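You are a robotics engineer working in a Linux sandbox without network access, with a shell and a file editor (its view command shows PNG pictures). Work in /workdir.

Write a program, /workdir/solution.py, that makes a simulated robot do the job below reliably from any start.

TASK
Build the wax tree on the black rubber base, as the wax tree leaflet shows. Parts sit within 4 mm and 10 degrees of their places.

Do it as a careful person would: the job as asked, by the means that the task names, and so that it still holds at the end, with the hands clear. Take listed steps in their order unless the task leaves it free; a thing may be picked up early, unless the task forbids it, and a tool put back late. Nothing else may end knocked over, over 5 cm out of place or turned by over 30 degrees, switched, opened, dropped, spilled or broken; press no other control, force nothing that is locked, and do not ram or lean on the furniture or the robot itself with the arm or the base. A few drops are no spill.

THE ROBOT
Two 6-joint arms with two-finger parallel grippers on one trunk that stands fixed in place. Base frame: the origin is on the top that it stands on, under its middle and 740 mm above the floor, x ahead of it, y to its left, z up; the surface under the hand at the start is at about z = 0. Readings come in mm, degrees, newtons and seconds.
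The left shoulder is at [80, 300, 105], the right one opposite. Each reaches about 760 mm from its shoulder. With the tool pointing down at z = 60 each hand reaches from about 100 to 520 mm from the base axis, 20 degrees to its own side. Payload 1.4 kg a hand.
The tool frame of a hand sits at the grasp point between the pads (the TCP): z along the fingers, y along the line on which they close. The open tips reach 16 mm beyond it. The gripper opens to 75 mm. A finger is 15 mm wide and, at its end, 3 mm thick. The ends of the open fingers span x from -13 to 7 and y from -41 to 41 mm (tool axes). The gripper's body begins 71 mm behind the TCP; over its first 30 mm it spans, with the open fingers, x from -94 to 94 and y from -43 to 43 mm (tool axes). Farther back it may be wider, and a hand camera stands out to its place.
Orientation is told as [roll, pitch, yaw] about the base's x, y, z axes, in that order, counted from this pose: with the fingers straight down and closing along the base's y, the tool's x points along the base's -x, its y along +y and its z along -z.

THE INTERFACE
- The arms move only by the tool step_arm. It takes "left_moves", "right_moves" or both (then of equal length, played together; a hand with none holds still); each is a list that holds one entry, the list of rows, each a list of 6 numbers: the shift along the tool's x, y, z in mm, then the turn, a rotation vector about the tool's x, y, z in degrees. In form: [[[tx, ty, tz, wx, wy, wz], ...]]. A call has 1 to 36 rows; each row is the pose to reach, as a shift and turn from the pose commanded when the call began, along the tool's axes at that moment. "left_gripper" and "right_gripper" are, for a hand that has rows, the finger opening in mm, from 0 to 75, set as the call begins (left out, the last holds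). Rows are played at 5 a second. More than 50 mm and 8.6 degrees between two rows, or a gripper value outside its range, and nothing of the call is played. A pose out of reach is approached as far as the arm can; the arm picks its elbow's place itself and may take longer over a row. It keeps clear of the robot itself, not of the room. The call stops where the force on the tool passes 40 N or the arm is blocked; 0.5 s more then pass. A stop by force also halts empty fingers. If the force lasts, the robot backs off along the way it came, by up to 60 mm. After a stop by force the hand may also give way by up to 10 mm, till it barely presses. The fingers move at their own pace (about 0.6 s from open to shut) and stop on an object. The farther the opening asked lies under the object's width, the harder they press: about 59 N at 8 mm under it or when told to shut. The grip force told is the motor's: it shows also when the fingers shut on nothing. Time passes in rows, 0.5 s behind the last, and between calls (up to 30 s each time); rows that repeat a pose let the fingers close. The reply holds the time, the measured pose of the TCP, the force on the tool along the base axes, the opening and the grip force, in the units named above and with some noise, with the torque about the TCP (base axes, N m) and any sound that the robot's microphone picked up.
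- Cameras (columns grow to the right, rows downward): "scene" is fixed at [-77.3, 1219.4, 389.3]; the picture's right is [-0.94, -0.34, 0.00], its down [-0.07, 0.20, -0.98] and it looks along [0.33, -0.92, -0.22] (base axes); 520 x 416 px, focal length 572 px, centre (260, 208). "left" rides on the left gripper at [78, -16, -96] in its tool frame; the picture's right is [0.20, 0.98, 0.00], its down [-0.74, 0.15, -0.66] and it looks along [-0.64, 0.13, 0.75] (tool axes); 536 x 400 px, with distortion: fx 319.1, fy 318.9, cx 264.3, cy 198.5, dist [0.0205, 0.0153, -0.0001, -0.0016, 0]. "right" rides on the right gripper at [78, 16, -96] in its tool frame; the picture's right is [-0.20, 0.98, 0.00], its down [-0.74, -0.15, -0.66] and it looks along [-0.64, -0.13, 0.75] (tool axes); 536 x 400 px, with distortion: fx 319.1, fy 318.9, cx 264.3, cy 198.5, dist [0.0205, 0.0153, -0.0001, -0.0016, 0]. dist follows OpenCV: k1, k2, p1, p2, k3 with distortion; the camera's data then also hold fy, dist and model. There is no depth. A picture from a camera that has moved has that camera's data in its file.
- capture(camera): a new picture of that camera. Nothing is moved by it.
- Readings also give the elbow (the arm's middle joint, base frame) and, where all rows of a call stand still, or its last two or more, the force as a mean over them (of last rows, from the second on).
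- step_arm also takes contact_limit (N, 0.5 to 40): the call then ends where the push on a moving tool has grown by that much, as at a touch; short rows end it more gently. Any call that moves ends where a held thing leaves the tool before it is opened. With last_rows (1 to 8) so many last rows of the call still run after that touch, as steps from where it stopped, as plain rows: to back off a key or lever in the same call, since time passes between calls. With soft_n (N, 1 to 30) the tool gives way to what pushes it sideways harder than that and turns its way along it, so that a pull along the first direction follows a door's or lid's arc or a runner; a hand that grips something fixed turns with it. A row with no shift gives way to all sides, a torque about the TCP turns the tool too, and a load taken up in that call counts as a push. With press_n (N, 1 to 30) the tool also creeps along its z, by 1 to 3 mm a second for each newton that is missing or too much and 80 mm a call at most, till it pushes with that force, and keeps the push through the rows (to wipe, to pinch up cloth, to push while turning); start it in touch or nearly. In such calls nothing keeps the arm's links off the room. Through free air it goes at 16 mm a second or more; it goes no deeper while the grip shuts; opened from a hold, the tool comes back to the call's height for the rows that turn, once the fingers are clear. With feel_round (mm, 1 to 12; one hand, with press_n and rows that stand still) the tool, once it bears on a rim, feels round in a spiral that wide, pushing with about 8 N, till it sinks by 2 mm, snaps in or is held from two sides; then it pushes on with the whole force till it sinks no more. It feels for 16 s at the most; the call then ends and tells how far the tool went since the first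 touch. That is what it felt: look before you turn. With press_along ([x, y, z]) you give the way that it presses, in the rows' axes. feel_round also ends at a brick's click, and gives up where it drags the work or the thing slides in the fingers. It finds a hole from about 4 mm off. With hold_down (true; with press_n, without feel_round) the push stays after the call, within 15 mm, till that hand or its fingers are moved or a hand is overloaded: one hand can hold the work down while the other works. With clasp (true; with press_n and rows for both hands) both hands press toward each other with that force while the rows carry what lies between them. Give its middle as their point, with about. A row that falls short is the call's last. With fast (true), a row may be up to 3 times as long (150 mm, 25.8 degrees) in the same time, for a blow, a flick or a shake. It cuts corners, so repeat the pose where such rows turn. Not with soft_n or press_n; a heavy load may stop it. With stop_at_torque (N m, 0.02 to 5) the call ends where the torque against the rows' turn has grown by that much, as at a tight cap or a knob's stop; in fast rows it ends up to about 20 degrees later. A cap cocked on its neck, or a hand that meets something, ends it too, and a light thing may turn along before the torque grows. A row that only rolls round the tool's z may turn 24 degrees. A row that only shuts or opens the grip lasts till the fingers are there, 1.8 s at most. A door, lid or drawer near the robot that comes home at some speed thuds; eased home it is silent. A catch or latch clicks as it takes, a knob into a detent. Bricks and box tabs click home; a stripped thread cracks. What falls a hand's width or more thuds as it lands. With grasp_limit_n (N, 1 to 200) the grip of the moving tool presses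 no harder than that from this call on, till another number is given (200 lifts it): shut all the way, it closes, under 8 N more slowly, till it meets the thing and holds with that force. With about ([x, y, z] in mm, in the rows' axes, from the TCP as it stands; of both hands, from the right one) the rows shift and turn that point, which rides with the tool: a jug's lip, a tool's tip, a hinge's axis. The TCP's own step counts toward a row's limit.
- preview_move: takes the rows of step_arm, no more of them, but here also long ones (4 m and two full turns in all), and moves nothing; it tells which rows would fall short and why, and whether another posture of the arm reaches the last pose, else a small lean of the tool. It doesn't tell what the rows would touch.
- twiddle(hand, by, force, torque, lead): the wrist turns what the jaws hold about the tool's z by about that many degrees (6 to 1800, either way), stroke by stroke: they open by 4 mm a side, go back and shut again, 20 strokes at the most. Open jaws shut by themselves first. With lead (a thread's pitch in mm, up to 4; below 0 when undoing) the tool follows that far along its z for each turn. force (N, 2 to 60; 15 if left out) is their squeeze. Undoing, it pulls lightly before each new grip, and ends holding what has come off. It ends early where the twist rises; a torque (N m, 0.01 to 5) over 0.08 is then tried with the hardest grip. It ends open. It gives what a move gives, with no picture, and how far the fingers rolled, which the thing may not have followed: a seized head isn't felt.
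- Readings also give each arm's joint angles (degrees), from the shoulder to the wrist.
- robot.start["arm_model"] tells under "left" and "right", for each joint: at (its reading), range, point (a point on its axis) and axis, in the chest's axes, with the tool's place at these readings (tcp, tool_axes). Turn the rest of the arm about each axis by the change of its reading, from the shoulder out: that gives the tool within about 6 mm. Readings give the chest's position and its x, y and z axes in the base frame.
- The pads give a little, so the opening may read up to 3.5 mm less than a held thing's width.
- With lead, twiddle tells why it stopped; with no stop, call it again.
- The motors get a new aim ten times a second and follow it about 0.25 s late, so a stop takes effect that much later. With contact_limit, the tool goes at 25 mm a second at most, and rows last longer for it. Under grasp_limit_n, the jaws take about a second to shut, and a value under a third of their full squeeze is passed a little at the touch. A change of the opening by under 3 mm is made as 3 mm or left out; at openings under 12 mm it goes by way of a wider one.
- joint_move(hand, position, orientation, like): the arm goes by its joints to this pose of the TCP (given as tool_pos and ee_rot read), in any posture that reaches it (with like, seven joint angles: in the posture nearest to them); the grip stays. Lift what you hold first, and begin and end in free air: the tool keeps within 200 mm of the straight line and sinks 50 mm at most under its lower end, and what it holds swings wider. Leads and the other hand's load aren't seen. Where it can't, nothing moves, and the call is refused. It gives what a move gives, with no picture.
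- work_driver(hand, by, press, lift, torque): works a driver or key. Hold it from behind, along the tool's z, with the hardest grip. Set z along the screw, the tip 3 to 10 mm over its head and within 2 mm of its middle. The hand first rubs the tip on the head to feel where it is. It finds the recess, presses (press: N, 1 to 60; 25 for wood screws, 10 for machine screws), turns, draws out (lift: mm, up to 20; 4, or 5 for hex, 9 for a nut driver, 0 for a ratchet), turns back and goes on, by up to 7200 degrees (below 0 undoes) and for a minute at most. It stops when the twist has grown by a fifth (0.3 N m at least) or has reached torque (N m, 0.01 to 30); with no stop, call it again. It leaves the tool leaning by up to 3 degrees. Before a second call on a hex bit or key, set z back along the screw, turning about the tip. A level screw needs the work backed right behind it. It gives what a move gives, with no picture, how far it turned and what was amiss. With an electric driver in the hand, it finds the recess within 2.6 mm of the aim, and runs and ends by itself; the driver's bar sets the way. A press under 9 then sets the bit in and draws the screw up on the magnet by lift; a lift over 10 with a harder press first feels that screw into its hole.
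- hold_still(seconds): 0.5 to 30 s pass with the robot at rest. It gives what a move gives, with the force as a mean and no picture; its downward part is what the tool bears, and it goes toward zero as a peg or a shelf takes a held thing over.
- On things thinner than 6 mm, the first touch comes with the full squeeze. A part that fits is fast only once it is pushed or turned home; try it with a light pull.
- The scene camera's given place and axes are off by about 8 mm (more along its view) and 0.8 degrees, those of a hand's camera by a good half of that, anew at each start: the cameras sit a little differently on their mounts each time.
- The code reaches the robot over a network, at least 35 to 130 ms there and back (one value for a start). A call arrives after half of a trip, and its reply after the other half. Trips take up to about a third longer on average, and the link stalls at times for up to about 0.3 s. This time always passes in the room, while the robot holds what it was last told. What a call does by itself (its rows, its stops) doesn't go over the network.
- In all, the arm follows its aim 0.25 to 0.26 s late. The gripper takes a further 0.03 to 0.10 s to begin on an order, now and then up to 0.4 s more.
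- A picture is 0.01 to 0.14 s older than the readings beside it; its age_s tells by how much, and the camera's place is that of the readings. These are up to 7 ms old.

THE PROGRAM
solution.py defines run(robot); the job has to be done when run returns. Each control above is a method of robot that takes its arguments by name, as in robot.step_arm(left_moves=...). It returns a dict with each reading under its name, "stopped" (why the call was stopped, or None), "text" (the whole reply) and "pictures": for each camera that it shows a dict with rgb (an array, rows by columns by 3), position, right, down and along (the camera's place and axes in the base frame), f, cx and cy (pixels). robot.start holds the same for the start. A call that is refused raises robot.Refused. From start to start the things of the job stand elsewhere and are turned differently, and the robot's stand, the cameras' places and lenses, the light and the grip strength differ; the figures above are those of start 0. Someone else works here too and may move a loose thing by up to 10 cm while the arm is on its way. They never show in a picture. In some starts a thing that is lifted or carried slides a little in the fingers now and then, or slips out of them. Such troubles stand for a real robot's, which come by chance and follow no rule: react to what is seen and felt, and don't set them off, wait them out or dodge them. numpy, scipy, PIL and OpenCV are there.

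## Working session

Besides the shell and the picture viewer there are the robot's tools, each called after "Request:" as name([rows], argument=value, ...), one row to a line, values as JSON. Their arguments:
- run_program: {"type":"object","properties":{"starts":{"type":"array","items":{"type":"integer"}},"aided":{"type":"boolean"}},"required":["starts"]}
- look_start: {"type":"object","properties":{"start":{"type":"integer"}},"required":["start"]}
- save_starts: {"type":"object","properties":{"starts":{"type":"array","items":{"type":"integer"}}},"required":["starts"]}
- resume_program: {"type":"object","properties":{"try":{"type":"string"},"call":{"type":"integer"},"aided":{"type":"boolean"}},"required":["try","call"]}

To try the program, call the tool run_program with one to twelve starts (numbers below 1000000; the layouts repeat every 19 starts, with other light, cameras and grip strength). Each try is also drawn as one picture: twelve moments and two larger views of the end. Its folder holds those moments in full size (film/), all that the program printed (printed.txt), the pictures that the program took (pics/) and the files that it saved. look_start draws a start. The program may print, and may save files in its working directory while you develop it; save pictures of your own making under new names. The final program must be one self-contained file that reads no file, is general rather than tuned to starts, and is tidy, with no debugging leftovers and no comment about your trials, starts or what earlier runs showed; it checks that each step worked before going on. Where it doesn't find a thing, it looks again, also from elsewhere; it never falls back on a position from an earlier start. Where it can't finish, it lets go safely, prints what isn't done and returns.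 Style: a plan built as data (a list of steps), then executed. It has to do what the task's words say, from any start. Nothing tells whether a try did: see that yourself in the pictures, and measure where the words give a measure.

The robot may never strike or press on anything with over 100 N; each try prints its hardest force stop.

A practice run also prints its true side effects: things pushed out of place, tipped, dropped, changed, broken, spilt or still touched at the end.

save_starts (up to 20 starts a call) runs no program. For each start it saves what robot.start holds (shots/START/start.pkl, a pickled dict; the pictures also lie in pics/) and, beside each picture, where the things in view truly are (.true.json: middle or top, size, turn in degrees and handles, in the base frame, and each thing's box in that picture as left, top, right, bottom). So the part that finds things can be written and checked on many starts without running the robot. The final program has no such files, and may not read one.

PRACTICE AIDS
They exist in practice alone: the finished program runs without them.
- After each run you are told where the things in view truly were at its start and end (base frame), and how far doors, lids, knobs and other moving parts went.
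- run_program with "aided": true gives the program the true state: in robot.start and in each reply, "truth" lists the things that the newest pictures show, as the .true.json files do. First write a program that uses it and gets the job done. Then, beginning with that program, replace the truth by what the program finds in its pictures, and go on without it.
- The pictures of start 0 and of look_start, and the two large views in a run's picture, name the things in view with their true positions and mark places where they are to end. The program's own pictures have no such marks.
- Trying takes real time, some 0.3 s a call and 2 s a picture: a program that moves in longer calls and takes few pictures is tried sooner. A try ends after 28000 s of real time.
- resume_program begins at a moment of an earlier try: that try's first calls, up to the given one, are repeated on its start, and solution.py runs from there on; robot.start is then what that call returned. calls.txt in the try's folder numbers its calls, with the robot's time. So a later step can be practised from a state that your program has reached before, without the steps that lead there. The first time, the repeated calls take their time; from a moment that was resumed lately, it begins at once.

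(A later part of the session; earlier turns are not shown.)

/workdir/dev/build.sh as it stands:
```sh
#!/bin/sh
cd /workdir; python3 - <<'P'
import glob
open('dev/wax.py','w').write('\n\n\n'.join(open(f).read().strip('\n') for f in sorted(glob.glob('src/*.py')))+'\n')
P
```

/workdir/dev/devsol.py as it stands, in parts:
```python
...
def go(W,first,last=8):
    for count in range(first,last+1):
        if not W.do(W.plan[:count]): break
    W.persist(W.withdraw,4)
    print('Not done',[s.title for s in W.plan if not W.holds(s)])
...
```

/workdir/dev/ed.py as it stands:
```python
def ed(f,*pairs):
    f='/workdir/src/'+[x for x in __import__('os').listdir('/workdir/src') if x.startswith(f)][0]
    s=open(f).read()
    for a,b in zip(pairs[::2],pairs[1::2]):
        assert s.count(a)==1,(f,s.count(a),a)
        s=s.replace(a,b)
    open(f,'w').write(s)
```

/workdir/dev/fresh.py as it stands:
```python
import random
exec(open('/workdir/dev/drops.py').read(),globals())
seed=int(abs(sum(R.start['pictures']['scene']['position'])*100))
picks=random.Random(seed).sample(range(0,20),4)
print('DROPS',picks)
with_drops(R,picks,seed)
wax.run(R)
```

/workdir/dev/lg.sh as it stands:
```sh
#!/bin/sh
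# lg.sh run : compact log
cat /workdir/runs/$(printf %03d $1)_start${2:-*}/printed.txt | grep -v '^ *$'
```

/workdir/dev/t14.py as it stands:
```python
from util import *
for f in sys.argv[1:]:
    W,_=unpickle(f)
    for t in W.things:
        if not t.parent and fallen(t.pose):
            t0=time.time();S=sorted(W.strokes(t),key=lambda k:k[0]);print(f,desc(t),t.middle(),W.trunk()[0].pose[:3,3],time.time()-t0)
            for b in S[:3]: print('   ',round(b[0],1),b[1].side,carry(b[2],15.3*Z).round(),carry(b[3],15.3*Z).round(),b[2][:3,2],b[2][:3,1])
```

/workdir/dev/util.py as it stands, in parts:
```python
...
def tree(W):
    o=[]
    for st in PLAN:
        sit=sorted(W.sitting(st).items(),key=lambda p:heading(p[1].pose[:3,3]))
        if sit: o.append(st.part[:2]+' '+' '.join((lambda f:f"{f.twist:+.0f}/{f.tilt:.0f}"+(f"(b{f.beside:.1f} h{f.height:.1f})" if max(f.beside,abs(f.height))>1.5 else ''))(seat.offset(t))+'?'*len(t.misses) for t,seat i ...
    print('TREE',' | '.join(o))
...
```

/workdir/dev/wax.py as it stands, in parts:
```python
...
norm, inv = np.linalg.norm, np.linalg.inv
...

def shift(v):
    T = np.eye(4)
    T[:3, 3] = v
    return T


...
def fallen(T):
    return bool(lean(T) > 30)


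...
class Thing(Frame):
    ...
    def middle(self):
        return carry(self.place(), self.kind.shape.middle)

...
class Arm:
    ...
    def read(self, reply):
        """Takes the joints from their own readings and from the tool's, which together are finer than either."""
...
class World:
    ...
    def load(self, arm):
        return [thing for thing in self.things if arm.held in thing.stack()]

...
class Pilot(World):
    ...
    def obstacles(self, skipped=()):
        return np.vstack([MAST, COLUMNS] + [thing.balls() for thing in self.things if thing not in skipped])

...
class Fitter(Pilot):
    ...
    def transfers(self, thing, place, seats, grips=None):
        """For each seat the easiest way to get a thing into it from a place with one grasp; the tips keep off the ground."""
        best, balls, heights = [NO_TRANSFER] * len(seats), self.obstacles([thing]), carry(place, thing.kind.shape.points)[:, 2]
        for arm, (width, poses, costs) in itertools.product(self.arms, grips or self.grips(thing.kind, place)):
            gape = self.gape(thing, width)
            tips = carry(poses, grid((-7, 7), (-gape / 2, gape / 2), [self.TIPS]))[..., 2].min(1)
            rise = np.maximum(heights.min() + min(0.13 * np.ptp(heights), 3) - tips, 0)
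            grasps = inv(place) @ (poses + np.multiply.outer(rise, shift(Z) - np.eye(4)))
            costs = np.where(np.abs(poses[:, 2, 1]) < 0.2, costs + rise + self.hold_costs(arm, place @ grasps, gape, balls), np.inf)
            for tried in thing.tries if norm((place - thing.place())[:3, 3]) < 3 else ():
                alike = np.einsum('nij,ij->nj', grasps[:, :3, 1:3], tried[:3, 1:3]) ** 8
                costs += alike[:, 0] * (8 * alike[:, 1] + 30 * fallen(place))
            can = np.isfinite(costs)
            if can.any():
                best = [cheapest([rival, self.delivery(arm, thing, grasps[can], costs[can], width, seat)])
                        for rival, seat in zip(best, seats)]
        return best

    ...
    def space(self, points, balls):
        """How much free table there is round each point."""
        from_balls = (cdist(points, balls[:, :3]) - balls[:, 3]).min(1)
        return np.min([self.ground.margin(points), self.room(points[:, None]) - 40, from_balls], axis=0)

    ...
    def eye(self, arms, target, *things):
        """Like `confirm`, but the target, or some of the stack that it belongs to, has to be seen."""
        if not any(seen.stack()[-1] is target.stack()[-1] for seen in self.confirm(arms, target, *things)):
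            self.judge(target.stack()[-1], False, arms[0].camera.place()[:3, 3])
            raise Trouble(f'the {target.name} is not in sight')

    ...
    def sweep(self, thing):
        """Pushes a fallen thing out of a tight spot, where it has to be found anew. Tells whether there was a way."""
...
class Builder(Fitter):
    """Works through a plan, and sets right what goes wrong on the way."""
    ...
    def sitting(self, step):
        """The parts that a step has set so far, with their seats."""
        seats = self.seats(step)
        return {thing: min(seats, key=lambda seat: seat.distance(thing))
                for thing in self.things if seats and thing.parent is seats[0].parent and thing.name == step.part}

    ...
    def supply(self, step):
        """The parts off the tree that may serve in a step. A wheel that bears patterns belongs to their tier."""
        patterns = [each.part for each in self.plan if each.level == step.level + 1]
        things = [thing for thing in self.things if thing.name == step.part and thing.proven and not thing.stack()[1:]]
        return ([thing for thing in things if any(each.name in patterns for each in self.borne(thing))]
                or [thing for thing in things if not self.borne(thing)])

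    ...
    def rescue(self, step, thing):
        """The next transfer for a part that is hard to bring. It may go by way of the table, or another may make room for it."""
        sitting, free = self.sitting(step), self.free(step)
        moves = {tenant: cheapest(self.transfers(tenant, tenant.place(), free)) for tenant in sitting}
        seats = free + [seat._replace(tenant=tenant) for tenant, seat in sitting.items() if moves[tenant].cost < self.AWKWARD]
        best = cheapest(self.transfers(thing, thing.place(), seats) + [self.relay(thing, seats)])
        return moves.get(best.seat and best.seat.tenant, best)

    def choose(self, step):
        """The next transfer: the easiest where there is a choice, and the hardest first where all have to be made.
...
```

```bash
cd /workdir/dev; cat > e50.py <<'E'
from ed import ed
ed('a_',
"""def shift(v):
    T = np.eye(4)
    T[:3, 3] = v
""",
'''def shift(v):
    """The pose for a shift, or a stack of poses for many."""
    T = np.zeros(np.shape(v)[:-1] + (4, 4)) + np.eye(4)
    T[..., :3, 3] = v
''')
ed('i_',"inv(place) @ (poses + np.multiply.outer(rise, shift(Z) - np.eye(4)))","inv(place) @ shift(np.outer(rise, Z)) @ poses")
E
python e50.py; sh build.sh; OMP_NUM_THREADS=1 python t14.py ../runs/051_start101/ck_1034.pkl ../runs/051_start98/ck_1075.pkl ../runs/051_start99/ck_386.pkl ../runs/051_start107/ck_1033.pkl ../runs/051_start109/ck_874.pkl ../runs/051_start106/ck_833.pkl
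```

```text
../runs/051_start101/ck_1034.pkl drop(345.9,310.9,3.6 y-70 l90.8 e4 m0) [328.08 304.56   3.34] [339.9  238.58   0.17] 0.774871826171875
    -18.9 left [356. 312.   3.] [264. 287.   3.] [ 0.12 -0.32 -0.94] [-0.32  0.88 -0.34]
    -5.9 left [300. 297.   4.] [380. 318.   4.] [ 0.32 -0.38 -0.87] [-0.56  0.66 -0.5 ]
    87.0 left [300. 302.   5.] [382. 302.   5.] [-0.04 -0.47 -0.88] [-0.65  0.68 -0.34]
../runs/051_start98/ck_1075.pkl drop(338.0,29.5,4.5 y148 l90.9 e5 m0) [347.85  45.53   4.23] [368.83 -32.84  -0.04] 0.8005249500274658
    29.4 left [332.  51.   5.] [411.  51.   5.] [ 0.2  -0.43 -0.88] [ 0.38  0.86 -0.34]
    33.7 left [333.  56.   5.] [409.  35.   5.] [ 0.2  -0.43 -0.88] [ 0.38  0.86 -0.34]
    101.8 right [332.  51.   5.] [411.  51.   5.] [ 0.47 -0.04 -0.88] [-0.56  0.76 -0.34]
../runs/051_start99/ck_386.pkl ring(360.5,125.4,1.6 y-59 l80.7 e3 m0) [376.36 134.98   4.66] [371.05 231.42   0.16] 0.30759739875793457
    1.1 left [406. 140.   4.] [324. 140.   4.] [ 0.34  0.17 -0.92] [-0.03  0.98  0.17]
    20.6 right [406. 140.   5.] [324. 140.   5.] [ 0.47  0.04 -0.88] [0.56 0.76 0.34]
    72.9 left [405. 134.   6.] [326. 155.   6.] [ 0.54  0.24 -0.81] [-0.84  0.24 -0.49]
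../runs/051_start107/ck_1033.pkl star(170.2,84.3,12.6 y115 l101.4 e10 m0) [190.69  94.55   7.96] [350.92 -29.24   0.01] 1.5565240383148193
    -38.6 left [222.  97.   1.] [136.  97.   1.] [ 0.  0. -1.] [0.34 0.94 0.  ]
    -38.5 left [220.  90.   1.] [138. 113.   1.] [ 0.  0. -1.] [0. 1. 0.]
    -38.4 left [219.  84.   1.] [144. 127.   1.] [ 0.  0. -1.] [0. 1. 0.]
../runs/051_start107/ck_1033.pkl drop(264.2,-23.0,2.3 y-153 l76.8 e2 m0) [262.75  -4.64   6.61] [350.92 -29.24   0.01] 1.0206313133239746
    -9.2 right [262. -33.   4.] [262.  61.   4.] [ 0.23  0.31 -0.92] [-0.96  0.2  -0.17]
    -8.9 left [262. -33.   4.] [262.  61.   4.] [ 0.23 -0.31 -0.92] [0.96 0.2  0.17]
    -5.8 left [271. -32.   4.] [247.  59.   4.] [ 0.32 -0.38 -0.87] [-0.56  0.66 -0.5 ]
../runs/051_start109/ck_874.pkl drop(267.0,111.0,2.4 y-36 l83.8 e6 m0) [273.45 128.65   4.41] [392.45  82.34  -0.07] 1.0563774108886719
    -25.6 right [270. 155.   4.] [291.  76.   4.] [-0.02  0.38 -0.92] [-0.87 -0.47 -0.17]
    -25.4 left [270. 155.   4.] [291.  76.   4.] [ 0.34  0.17 -0.92] [-0.03  0.98  0.17]
    -18.0 left [266. 152.   3.] [306.  82.   3.] [ 0.17  0.3  -0.94] [ 0.87 -0.5   0.  ]
../runs/051_start106/ck_833.pkl wheel(455.5,150.0,32.4 y83 l119.8 e6 m0) [481.49 146.73  20.8 ] [330.67 -14.41   0.11] 0.32159972190856934
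    436.9 left [473. 103.   4.] [500. 204.   4.] [-0.02 -0.38 -0.92] [ 0.87 -0.47  0.17]
    492.1 left [511. 131.   7.] [433. 176.   7.] [ 0.16 -0.68 -0.71] [-0.58  0.51 -0.63]
    850.0 left [460. 103.   5.] [515. 198.   5.] [ 0.12 -0.46 -0.88] [-0.84  0.42 -0.34]
```

```bash
cd /workdir/dev; cat > e51.py <<'E'
from ed import ed
ed('j_',
"""            transfer = self.choose(step)
            stuck = transfer.cost > 3 * self.AWKWARD and self.sweeps[step.title] < self.SWEEPS
            if stuck and any(self.sweep(thing) for thing in self.supply(step) if fallen(thing.pose)):
                self.sweeps[step.title] += 1
                return
""",
"""            if self.sweeps[step.title] < self.SWEEPS and any(self.sweep(thing) for thing in self.supply(step) if self.cramped(step, thing)):
                self.sweeps[step.title] += 1
                return
            transfer = self.choose(step)
""",
'''    def bring(self, step):
''',
'''    def cramped(self, step, thing):
        """Whether a part has fallen into a tight spot, from which it is hard to take."""
        return (fallen(thing.pose) and self.space(thing.middle()[None], self.obstacles([thing]))[0] < 25
                and self.rescue(step, thing).cost > self.AWKWARD)

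    def bring(self, step):
''')
E
python e51.py; sh build.sh; cat > resume.py <<'E'
import os,glob
st=os.getcwd().split('start')[-1] if 'start' in os.getcwd() else None
print('CWD',os.getcwd())
J=eval(open('/workdir/dev/job.txt').read())
key=min(J,key=lambda j:abs(float([l for l in open(f'/workdir/runs/{j[0]}/calls.txt') if l.startswith(f'{j[1]} ')][0].split()[1])-R.start['time_s']))
W,_=load(f'/workdir/runs/{key[0]}/ck_{key[1]}.pkl',R)
step=W.plan[key[2]-1];n0=len(W.sitting(step));oadv=Builder.advance
def adv(s,steps):
    if len(s.sitting(step))>=n0+key[3] and not any(a.held for a in s.arms): tree(s);raise SystemError('enough')
    return oadv(s,steps)
Builder.advance=adv
go(W,key[2],key[2])
E
echo "[('051_start101',885,7,1),('051_start108',334,3,3),('051_start98',1015,7,1),('051_start99',369,3,1),('051_start107',1033,7,1),('051_start109',854,7,1)]" > job.txt; ls ../runs/051_start109/ck_854.pkl ../runs/051_start99/ck_369.pkl
```

```text
../runs/051_start109/ck_854.pkl
../runs/051_start99/ck_369.pkl
```

Request:
resume_program(try="051_start101", call=885, aided=true)

```text
start 101: the program ran to its end; ended at 1462 s after 164 calls; force stops 0; side effects: none; picture: runs/052_start101/film.png
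truly, at the start (base frame, mm): rubber sprue base middle [356.0, 237.0, 13.0], turned -124.0 degrees; wax sprue button middle [228.0, 587.0, 21.0], turned -30.0 degrees; wax runner wheel middle [128.0, 481.0, 29.0], turned 130.0 degrees; wax ring pattern middle [170.0, 29.0, 24.0], turned -80.0 degrees; wax ring pattern middle [216.0, 37.0, 24.0], turned -80.0 degrees; wax ring pattern middle [261.0, 45.0, 24.0], turned -80.0 degrees; wax ring pattern middle [306.0, 53.0, 24.0], turned -80.0 degrees; wax ring pattern middle [352.0, 61.0, 24.0], turned -80.0 degrees; wax runner wheel middle [345.0, 567.0, 29.0], turned -156.0 degrees; wax crescent pattern middle [162.0, 79.0, 20.0], turned -80.0 degrees; wax crescent pattern middle [207.0, 87.0, 20.0], turned -80.0 degrees; wax crescent pattern middle [253.0, 94.0, 20.0], turned -80.0 degrees; wax crescent pattern middle [298.0, 102.0, 20.0], turned -80.0 degrees; wax crescent pattern middle [343.0, 110.0, 20.0], turned -80.0 degrees; wax runner wheel middle [476.0, 535.0, 29.0], turned -129.0 degrees; wax drop pattern middle [273.0, 380.0, 24.0], turned -93.0 degrees
truly, at the end (base frame, mm): rubber sprue base middle [356.0, 237.0, 13.0], turned -124.0 degrees; wax runner wheel middle [356.0, 240.0, 66.0], turned 172.0 degrees; wax ring pattern middle [360.0, 267.0, 60.0], turned -10.0 degrees; wax ring pattern middle [386.0, 243.0, 60.0], turned -81.0 degrees; wax ring pattern middle [371.0, 209.0, 60.0], turned 31.0 degrees; wax ring pattern middle [336.0, 213.0, 60.0], turned -39.0 degrees; wax ring pattern middle [328.0, 250.0, 60.0], turned 66.0 degrees; wax runner wheel middle [356.0, 240.0, 112.0], turned 172.0 degrees; wax crescent pattern middle [334.0, 214.0, 102.0], turned -45.0 degrees; wax crescent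 pattern middle [358.0, 268.0, 102.0], turned -9.0 degrees; wax crescent pattern middle [386.0, 242.0, 102.0], turned -80.0 degrees; wax crescent pattern middle [370.0, 209.0, 102.0], turned 28.0 degrees; wax crescent pattern middle [327.0, 250.0, 102.0], turned 66.0 degrees; wax runner wheel middle [353.0, 238.0, 158.0], turned -116.0 degrees; wax drop pattern middle [274.0, 380.0, 24.0], turned -93.0 degrees; wax drop pattern middle [328.0, 250.0, 151.0], turned -116.0 degrees
```

Request:
resume_program(try="051_start108", call=334, aided=true)

```text
start 108: the program ran to its end; ended at 1195 s after 349 calls; force stops 0; side effects: none; picture: runs/053_start108/film.png
truly, at the start (base frame, mm): rubber sprue base middle [349.0, 88.0, 13.0], turned -100.0 degrees; wax sprue button middle [191.0, -34.0, 21.0], turned -41.0 degrees; wax runner wheel middle [140.0, 201.0, 29.0], turned -47.0 degrees; wax ring pattern middle [136.0, -158.0, 24.0], turned -87.0 degrees; wax ring pattern middle [182.0, -155.0, 24.0], turned -87.0 degrees; wax ring pattern middle [228.0, -153.0, 24.0], turned -87.0 degrees; wax ring pattern middle [274.0, -150.0, 24.0], turned -87.0 degrees; wax runner wheel middle [232.0, 328.0, 29.0], turned 63.0 degrees; wax crescent pattern middle [133.0, -108.0, 20.0], turned -87.0 degrees; wax crescent pattern middle [179.0, -105.0, 20.0], turned -87.0 degrees; wax crescent pattern middle [225.0, -103.0, 20.0], turned -87.0 degrees; wax crescent pattern middle [271.0, -101.0, 20.0], turned -87.0 degrees; wax crescent pattern middle [317.0, -98.0, 20.0], turned -87.0 degrees; wax runner wheel middle [384.0, 316.0, 29.0], turned 95.0 degrees; wax drop pattern middle [258.0, 197.0, 24.0], turned -87.0 degrees; wax drop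 pattern middle [304.0, 199.0, 24.0], turned -87.0 degrees
truly, at the end (base frame, mm): rubber sprue base middle [349.0, 88.0, 13.0], turned -100.0 degrees; wax runner wheel middle [140.0, 201.0, 29.0], turned -47.0 degrees; wax ring pattern middle [282.0, 73.0, 19.0], turned 121.0 degrees; wax runner wheel middle [232.0, 328.0, 29.0], turned 63.0 degrees; wax crescent pattern middle [134.0, -108.0, 20.0], turned -87.0 degrees; wax crescent pattern middle [179.0, -105.0, 20.0], turned -87.0 degrees; wax crescent pattern middle [225.0, -103.0, 20.0], turned -87.0 degrees; wax crescent pattern middle [271.0, -101.0, 20.0], turned -87.0 degrees; wax crescent pattern middle [317.0, -98.0, 20.0], turned -87.0 degrees; wax runner wheel middle [349.0, 85.0, 67.0], turned 4.0 degrees; wax drop pattern middle [258.0, 197.0, 24.0], turned -87.0 degrees; wax star pattern middle [396.0, -29.0, 24.0], turned -146.0 degrees; pronged bar middle [350.0, -330.0, 9.0], turned 0.0 degrees; pronged bar middle [350.0, -274.0, 9.0], turned 0.0 degrees; pronged bar middle [350.0, -386.0, 9.0], turned 0.0 degrees; narrow pattern board middle [350.0, 201.0, 7.0], turned -87.0 degrees
```

Request:
resume_program(try="051_start99", call=369, aided=true)

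```text
start 99: the program ran to its end; ended at 775 s after 159 calls; force stops 0; side effects: none; picture: runs/054_start99/film.png
truly, at the start (base frame, mm): rubber sprue base middle [373.0, 230.0, 13.0], turned 76.0 degrees; wax sprue button middle [322.0, 585.0, 21.0], turned 32.0 degrees; wax runner wheel middle [32.0, 469.0, 29.0], turned -107.0 degrees; wax ring pattern middle [247.0, 29.0, 24.0], turned -82.0 degrees; wax ring pattern middle [293.0, 35.0, 24.0], turned -82.0 degrees; wax ring pattern middle [339.0, 42.0, 24.0], turned -82.0 degrees; wax ring pattern middle [384.0, 48.0, 24.0], turned -82.0 degrees; wax ring pattern middle [430.0, 54.0, 24.0], turned -82.0 degrees; wax runner wheel middle [312.0, 513.0, 29.0], turned -99.0 degrees; wax crescent pattern middle [241.0, 79.0, 20.0], turned -82.0 degrees; wax crescent pattern middle [286.0, 85.0, 20.0], turned -82.0 degrees; wax crescent pattern middle [332.0, 91.0, 20.0], turned -82.0 degrees; wax crescent pattern middle [377.0, 97.0, 20.0], turned -82.0 degrees; wax crescent pattern middle [423.0, 104.0, 20.0], turned -82.0 degrees; wax runner wheel middle [449.0, 561.0, 29.0], turned 12.0 degrees; wax drop pattern middle [165.0, 403.0, 24.0], turned -100.0 degrees
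truly, at the end (base frame, mm): rubber sprue base middle [373.0, 230.0, 13.0], turned 76.0 degrees; wax sprue button middle [373.0, 230.0, 29.0], turned -71.0 degrees; wax runner wheel middle [32.0, 469.0, 29.0], turned -107.0 degrees; wax ring pattern middle [403.0, 232.0, 60.0], turned -86.0 degrees; wax ring pattern middle [350.0, 209.0, 60.0], turned 129.0 degrees; wax ring pattern middle [380.0, 259.0, 60.0], turned -13.0 degrees; wax ring pattern middle [344.0, 244.0, 60.0], turned 56.0 degrees; wax ring pattern middle [384.0, 201.0, 60.0], turned 21.0 degrees; wax runner wheel middle [373.0, 233.0, 67.0], turned 168.0 degrees; wax crescent pattern middle [241.0, 79.0, 20.0], turned -82.0 degrees; wax crescent pattern middle [287.0, 85.0, 20.0], turned -82.0 degrees; wax crescent pattern middle [332.0, 91.0, 20.0], turned -82.0 degrees; wax crescent pattern middle [378.0, 97.0, 20.0], turned -82.0 degrees; wax crescent pattern middle [423.0, 103.0, 20.0], turned -82.0 degrees; wax runner wheel middle [449.0, 561.0, 29.0], turned 12.0 degrees; wax drop pattern middle [165.0, 403.0, 24.0], turned -100.0 degrees
```

```bash
cd /workdir/dev; for r in 52 53 54; do echo == $r; sh lg.sh $r | grep -E '^PICK|Trying|SWEEP|choose|NEW|LOST|Error|moved|^TREE' | sed -E 's/ (wh|cr|dr|st|le|ba|bu|ri)\*?[0-9.]+\/[0-9]+\/[0-9]+//g' | cut -c1-200; done
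```

```text
== 52
TREE bu +0/0 | wh -2/0 | ri +2/0 -2/0 -2/0 +1/0 +5/8 | wh -0/0 | cr -1/0 -0/0 +0/0 -1/6 +2/0 | wh -0/0 | dr -0/0
   !! SWEEP 885 drop(346.0,310.2,2.0 y-70 l88.4 e2 m0) (-21, 'left', array([355., 316.,  17.]), array([263., 291.,  17.]), 20) 0.9 s
895 t1254.3 look l 1.00/35/2 NEW ['drop(273.8,291.5,3.7 y-66 l107.6 e1 m0)']
TREE bu +0/0 | wh -2/0 | ri +2/0 -2/0 -2/0 +1/0 +5/8 | wh -0/0 | cr -1/0 -0/0 +0/0 -1/6 +2/0 | wh -0/0 | dr -0/0
choose cost 712 relay 2.7 s
PICK 897 left drop(274.2,291.3,3.6 y-64 l124.0 e2 m0) width 27.446692312152607 tilt -124
Trying again: the drop is not where it should be.
TREE bu +0/0 | wh -2/0 | ri +2/0 -2/0 -2/0 +1/0 +5/8 | wh -0/0 | cr -1/0 -0/0 +0/0 -1/6 +2/0 | wh -0/0 | dr +1/0
choose cost 376 relay 3.4 s
PICK 905 left drop(273.2,294.6,-3.2 y-79 l103.6 e3 m0) width 17.464176993464307 tilt -116
TREE bu +0/0 | wh -2/0 | ri +2/0 -2/0 -2/0 +1/0 +5/8 | wh -0/0 | cr -1/0 -0/0 +0/0 -1/6 +2/0 | wh -0/0 | dr +1/0
choose cost 52 relay 4.7 s
PICK 932 left drop(239.2,472.1,9.3 y-143 l108.9 e4 m0) width 17.471422292834518 tilt 109
TREE bu +0/0 | wh -2/0 | ri +2/0 -2/0 -2/0 +1/0 +5/8 | wh -0/0 | cr -1/0 -0/0 +0/0 -1/6 +2/0 | wh -0/0 | dr +1/0
choose cost 51 relay 5.1 s
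PICK 961 left drop(240.8,471.4,13.0 y-142 l100.0 e7 m0) width 17.583560646578746 tilt 100
TREE bu +0/0 | wh -2/0 | ri +2/0 -2/0 -2/0 +1/0 +5/8 | wh -0/0 | cr -1/0 -0/0 +0/0 -1/6 +2/0 | wh -0/0 | dr +1/0
choose cost 51 relay 4.9 s
PICK 990 left drop(244.4,484.9,7.8 y-141 l96.0 e7 m0) width 17.727323096264456 tilt 96
Trying again: the drop is not where it should be.
999 t1399.8 look l drMISS 1.00/54/0 NEW ['drop(249.3,491.9,-7.9 y-45 l64.8 e1 m0)']
TREE bu +0/0 | wh -2/0 | ri +2/0 -2/0 -2/0 +1/0 +5/8 | wh -0/0 | cr -1/0 -0/0 +0/0 -1/6 +2/0 | wh -0/0 | dr +1/0
choose cost 13  4.6 s
PICK 1003 left drop(252.4,490.4,0.4 y-47 l76.2 e2 m0) width 6 tilt 51
TREE bu +0/0 | wh -1/0 | ri +2/0 -2/0 -2/0 +1/0 +5/8 | wh -0/0 | cr -1/0 -0/0 +0/0 -1/7 +2/0 | wh -0/0 | dr +1/0 +1/4
SystemError: enough
== 53
336 t512.5 look l 0.97/32/0 NEW ['ring(309.4,58.1,4.6 y-108 l87.2 e1 m0)']
338 t518.0 look l riMISS LOST ['ring(309.4,58.1,4.6 y-108 l87.2 e1 m1)']
342 t529.0 look l 0.90/50/0 NEW ['ring(287.6,49.4,0.1 y-73 l59.1 e1 m0)']
344 t535.6 look l riMISS 0.92/49/0 NEW ['ring(303.1,64.1,-2.4 y-78 l60.0 e1 m0)'] LOST ['ring(287.6,49.4,0.1 y-73 l59.2 e1 m1)']
346 t543.6 look l riMISS 0.86/44/0 NEW ['ring(298.0,40.1,-14.5 y-62 l66.9 e1 m0)'] LOST ['ring(303.0,64.1,-2.4 y-78 l60.0 e1 m1)']
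358 t579.9 look l 0.86/43/0 NEW ['ring(289.4,58.9,12.6 y-56 l74.5 e1 m0)']
364 t597.3 look l 0.89/36/0 NEW ['ring(307.8,59.0,13.4 y-121 l99.3 e1 m0)']
TREE bu +0/0 | wh -2/0 | ri -0/0 +2/0
choose cost 13  0.1 s
PICK 364 left ring(225.5,-156.6,5.0 y93 l0.1 e14 m0) width 6 tilt 30
411 t660.2 look l 0.78/40/0 NEW ['ring(294.2,51.0,-4.2 y-39 l57.2 e1 m0)']
421 t679.9 look l 0.98/44/0 NEW ['ring(303.1,59.3,-0.4 y-84 l65.7 e1 m0)']
423 t683.9 look l riMISS 0.92/48/1 NEW ['ring(300.8,31.3,-16.6 y-48 l79.2 e1 m0)'] LOST ['ring(303.1,59.4,-0.4 y-84 l65.7 e1 m1)']
425 t688.1 look l riMISS LOST ['ring(300.7,31.3,-16.6 y-48 l79.2 e1 m1)']
434 t708.0 look l 0.97/30/0 NEW ['ring(309.0,52.6,3.5 y-118 l88.5 e1 m0)']
436 t711.5 look l riMISS 0.78/51/2 NEW ['ring(300.3,32.4,-20.6 y-59 l73.6 e1 m0)'] LOST ['ring(309.0,52.6,3.5 y-118 l88.5 e1 m1)']
440 t721.7 look r 0.88/34/0 NEW ['ring(290.3,110.0,16.4 y-167 l125.2 e1 m0)']
TREE bu -0/0 | wh -2/1 | ri +0/0 +2/7 -1/2
choose cost 12  0.0 s
PICK 440 right ring(317.3,-151.7,5.0 y93 l0.2 e9 m0) width 6 tilt 30
479 t769.7 look r 1.00/53/0 NEW ['ring(296.9,90.9,6.3 y-41 l81.7 e1 m0)']
481 t775.2 look r riMISS 0.77/45/0 NEW ['ring(268.8,96.5,-5.0 y102 l65.0 e1 m0)'] LOST ['ring(296.9,90.9,6.3 y-41 l81.7 e1 m1)']
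483 t780.9 look r riMISS 0.90/69/0 NEW ['ring(293.1,92.1,3.7 y142 l75.2 e1 m0)'] LOST ['ring(268.8,96.5,-5.0 y102 l65.0 e1 m1)']
487 t789.0 look r 0.82/38/0 NEW ['ring(270.2,93.6,-2.2 y92 l64.6 e1 m0)']
512 t844.8 look r 0.91/57/0 NEW ['ring(290.8,96.4,9.1 y159 l90.5 e1 m0)']
TREE bu -0/0 | wh -2/0 | ri +0/0 -1/7 -1/1 -1/0
Trying again: no way is seen to set the rings into the first wheel.
516 t847.6 look r 0.90/63/0 NEW ['ring(291.3,97.3,9.2 y160 l92.5 e1 m0)']
524 t865.0 look l riMISS 0.83/41/1 NEW ['ring(296.2,33.2,-13.4 y-57 l74.8 e1 m0)'] LOST ['ring(291.3,97.3,9.2 y160 l92.5 e1 m1)']
529 t874.7 look r 0.92/38/0 NEW ['ring(288.2,109.8,10.5 y-168 l113.2 e1 m0)']
531 t877.7 look l riMISS 0.93/41/0 NEW ['ring(304.2,59.6,-2.9 y-84 l64.3 e1 m0)'] LOST ['ring(288.2,109.8,10.5 y-168 l113.2 e1 m1)']
535 t887.8 look l riMISS LOST ['ring(304.2,59.6,-2.9 y-84 l64.3 e1 m1)']
542 t903.0 look l 0.79/39/0 NEW ['ring(287.8,48.6,1.7 y-77 l58.3 e1 m0)']
TREE bu +0/0 | wh -3/0 | ri +0/0 -2/7 -1/1 -1/0
choose cost 65 relay 3.7 s
PICK 544 left ring(287.9,48.9,0.9 y-73 l63.6 e2 m0) width 36.61469926923185 tilt 60
Trying again: the ring is not where it should be.
552 t926.3 look l riMISS LOST ['ring(287.9,48.9,0.9 y-73 l63.6 e2 m2)']
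554 t929.8 look l 0.98/47/0 NEW ['ring(303.1,59.4,-0.0 y-85 l66.0 e1 m0)']
556 t933.6 look l riMISS 0.89/47/0 NEW ['ring(299.3,33.8,-13.2 y-51 l78.8 e1 m0)'] LOST ['ring(303.1,59.4,-0.0 y-85 l66.0 e1 m1)']
558 t937.0 look l riMISS 0.91/44/0 NEW ['ring(301.0,58.6,-6.2 y-78 l57.0 e1 m0)'] LOST ['ring(299.3,33.8,-13.2 y-51 l78.7 e1 m1)']
560 t941.4 look l riMISS 0.95/66/0 NEW ['ring(299.8,83.4,9.2 y-55 l79.8 e1 m0)'] LOST ['ring(301.0,58.6,-6.2 y-78 l57.0 e1 m1)']
562 t945.0 look l riMISS 0.93/41/0 NEW ['ring(301.2,64.1,-8.1 y-74 l50.8 e1 m0)'] LOST ['ring(299.8,83.4,9.2 y-55 l79.8 e1 m1)']
571 t963.9 look l 0.85/34/1 NEW ['ring(296.5,32.4,-9.8 y-40 l78.3 e1 m0)']
573 t967.8 look l riMISS 1.00/42/0 NEW ['ring(304.4,58.4,-2.9 y-85 l65.6 e1 m0)'] LOST ['ring(296.5,32.4,-9.8 y-40 l78.3 e1 m1)']
576 t974.9 look r riMISS 0.85/40/0 NEW ['ring(270.1,94.7,2.7 y85 l73.1 e1 m0)'] LOST ['ring(304.4,58.4,-2.9 y-85 l65.6 e1 m1)']
594 t1006.7 look r 0.76/55/0 NEW ['ring(260.7,56.1,6.7 y132 l80.7 e1 m0)']
598 t1015.0 look l riMISS 1.00/43/4 NEW ['ring(299.5,48.4,-2.0 y-76 l70.0 e1 m0)'] LOST ['ring(260.6,56.1,6.7 y132 l80.7 e1 m1)']
602 t1022.7 look l 0.75/48/0 NEW ['ring(282.8,65.2,13.6 y-51 l62.5 e1 m0)']
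TREE bu -0/0 | wh +3/0 | ri +0/0 -2/7 -1/1 -1/0
Trying again: no way is seen to set the rings into the first wheel.
608 t1029.1 look l 0.80/35/1 NEW ['ring(305.1,40.0,-3.9 y-84 l81.1 e1 m0)']
610 t1032.5 look l riMISS LOST ['ring(305.1,40.0,-3.9 y-84 l81.1 e1 m1)']
612 t1037.0 look l 0.90/41/0 NEW ['ring(300.5,64.6,-7.5 y-72 l50.9 e1 m0)']
614 t1040.5 look l riMISS 0.80/45/0 NEW ['ring(287.5,55.8,5.5 y-45 l58.2 e1 m0)'] LOST ['ring(300.5,64.6,-7.5 y-72 l50.9 e1 m1)']
618 t1047.9 look l 0.96/47/0 NEW ['ring(300.5,57.8,-3.6 y-80 l59.0 e1 m0)']
620 t1052.1 look l riMISS 0.97/65/0 NEW ['ring(306.6,70.1,11.0 y-88 l88.8 e1 m0)'] LOST ['ring(300.5,57.8,-3.6 y-80 l59.0 e1 m1)']
622 t1055.4 look l riMISS 0.93/42/0 NEW ['ring(300.5,58.9,-6.2 y-77 l55.9 e1 m0)'] LOST ['ring(306.6,70.1,11.0 y-88 l88.8 e1 m1)']
624 t1059.0 look l riMISS 0.93/44/0 NEW ['ring(298.2,34.7,-11.0 y-43 l78.8 e1 m0)'] LOST ['ring(300.5,58.9,-6.2 y-77 l55.9 e1 m1)']
628 t1065.6 look l 0.98/43/6 NEW ['ring(299.4,48.7,-1.9 y-78 l69.7 e1 m0)']
630 t1069.7 look l riMISS 0.96/51/0 NEW ['ring(299.1,74.6,-6.2 y-64 l48.3 e1 m0)'] LOST ['ring(299.4,48.7,-1.9 y-78 l69.7 e1 m1)']
632 t1076.2 look l riMISS 0.88/50/1 NEW ['ring(300.8,40.3,-14.2 y-62 l70.5 e1 m0)'] LOST ['ring(299.1,74.6,-6.2 y-64 l48.3 e1 m1)']
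634 t1082.6 look l 0.89/65/0 NEW ['ring(303.1,80.1,16.3 y-65 l99.4 e1 m0)']
636 t1086.7 look l riMISS 0.97/32/0 NEW ['ring(310.0,52.4,5.1 y-124 l93.4 e1 m0)'] LOST ['ring(303.1,80.1,16.3 y-65 l99.4 e1 m1)']
638 t1092.3 look l riMISS 0.91/44/0 NEW ['ring(298.8,39.2,-16.2 y-59 l67.8 e1 m0)'] LOST ['ring(310.0,52.4,5.1 y-124 l93.4 e1 m1)']
640 t1096.0 look l riMISS 0.94/68/0 NEW ['ring(307.6,65.3,6.8 y-94 l83.7 e1 m0)'] LOST ['ring(298.8,39.2,-16.2 y-59 l67.8 e1 m1)']
TREE bu +0/0 | wh +3/0 | ri +0/0 -2/7 -1/1 -1/0
Trying again: no way is seen to set the rings into the first wheel.
659 t1142.1 look l 0.84/46/0 NEW ['ring(265.8,85.6,23.4 y-52 l123.6 e1 m0)']
663 t1147.3 look l riMISS 0.90/41/0 NEW ['ring(288.0,35.1,-1.3 y-17 l81.9 e1 m0)'] LOST ['ring(265.8,85.6,23.4 y-52 l123.6 e1 m1)']
665 t1150.8 look l riMISS LOST ['ring(288.0,35.1,-1.3 y-17 l81.9 e1 m1)']
669 t1158.3 look l 0.95/43/0 NEW ['ring(302.3,39.4,-16.4 y-69 l70.5 e1 m0)']
671 t1164.4 look l riMISS 0.94/50/0 NEW ['ring(301.9,64.8,-1.3 y-77 l59.4 e1 m0)'] LOST ['ring(302.3,39.4,-16.4 y-69 l70.5 e1 m1)']
673 t1168.4 look l riMISS 0.95/44/0 NEW ['ring(303.2,44.6,-10.0 y-81 l71.2 e1 m0)'] LOST ['ring(301.9,64.7,-1.3 y-77 l59.4 e1 m1)']
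677 t1177.6 look l 0.89/40/0 NEW ['ring(284.6,58.1,13.0 y-39 l71.0 e1 m0)']
TREE bu +0/0 | wh +3/0 | ri +0/0 -2/7 -1/1 -1/0
== 54
TREE bu -0/0 | wh +1/0 | ri +0/7 -0/0 -1/1 -1/0
   !! SWEEP 369 ring(362.0,124.3,-1.2 y-60 l82.2 e2 m0) (-14, 'left', array([402., 138.,  17.]), array([321., 138.,  17.]), 20) 0.3 s
379 t548.3 look l 0.82/91/0 NEW ['ring(292.6,118.9,-3.0 y124 l81.6 e1 m0)']
387 t566.0 look l 0.81/60/0 NEW ['ring(289.5,119.9,3.0 y123 l84.5 e1 m0)']
TREE bu +0/0 | wh +3/0 | ri +1/7 -1/0 -1/1 -1/0
   !! SWEEP 389 ring(289.3,119.8,2.3 y122 l84.7 e2 m0) (-35, 'left', array([328., 129.,  18.]), array([250., 150.,  18.]), 20) 0.7 s
400 t599.1 look l 0.86/80/0 NEW ['ring(220.9,127.3,-6.4 y135 l74.5 e1 m0)']
TREE bu +0/0 | wh +2/0 | ri +1/7 -1/0 -1/1 -1/0
choose cost 93 relay 6.8 s
PICK 402 left ring(216.3,125.8,1.7 y133 l84.4 e2 m0) width 22.51795428591315 tilt -84
TREE bu +0/0 | wh +3/0 | ri +1/7 -1/0 -1/1 -1/0
choose cost 18  4.5 s
PICK 431 left ring(348.9,208.9,40.8 y135 l0.3 e16 m0) width 6 tilt 40
TREE bu -0/0 | wh -3/0 | ri -4/8 +3/5 -2/8 -2/6
choose cost 43  4.5 s
PICK 484 left ring(257.0,491.8,3.1 y-106 l86.5 e5 m0) width 22 tilt 55
TREE bu +0/0 | wh +3/0 | ri -5/4 -3/1 -4/2 -2/8 -2/7
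SystemError: enough
```

```bash
cd /workdir; ls; ls runs | tail -10; cat solution.py | head -50; wc -l src/*.py dev/wax.py final_candidate_2.py
```

```text
dev
final_candidate_1.py
final_candidate_2.py
pics
runs
shots
solution.py
src
src_020
src_021
src_025
src_030
src_041
src_044
src_048
start0
v
x
051_start105
051_start106
051_start107
051_start108
051_start109
051_start98
051_start99
052_start101
053_start108
054_start99
import sys; sys.path.insert(0,'/workdir/dev')
from util import *
import traceback
def go(W,first,last=8):
    for count in range(first,last+1):
        if not W.do(W.plan[:count]): break
    W.persist(W.withdraw,4)
    print('Not done',[s.title for s in W.plan if not W.holds(s)])
def run(robot):
    R=Rec(robot);instrument(R)
    try:
        if robot.start['time_s']>0: exec(open('/workdir/dev/resume.py').read(),dict(globals(),R=R))
        else: exec(open('/workdir/dev/fresh.py').read(),dict(globals(),R=R))
    except Exception: traceback.print_exc(file=sys.stdout)
    print('\n'*60+' '*3000)
   117 src/a_geometry.py
   170 src/b_shapes.py
   104 src/c_kinematics.py
   149 src/d_belief.py
   194 src/e_picture.py
   165 src/f_arm.py
   328 src/g_world.py
   225 src/h_pilot.py
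   439 src/i_skills.py
   245 src/j_plan.py
  2154 dev/wax.py
  2092 final_candidate_2.py
  6382 total
```

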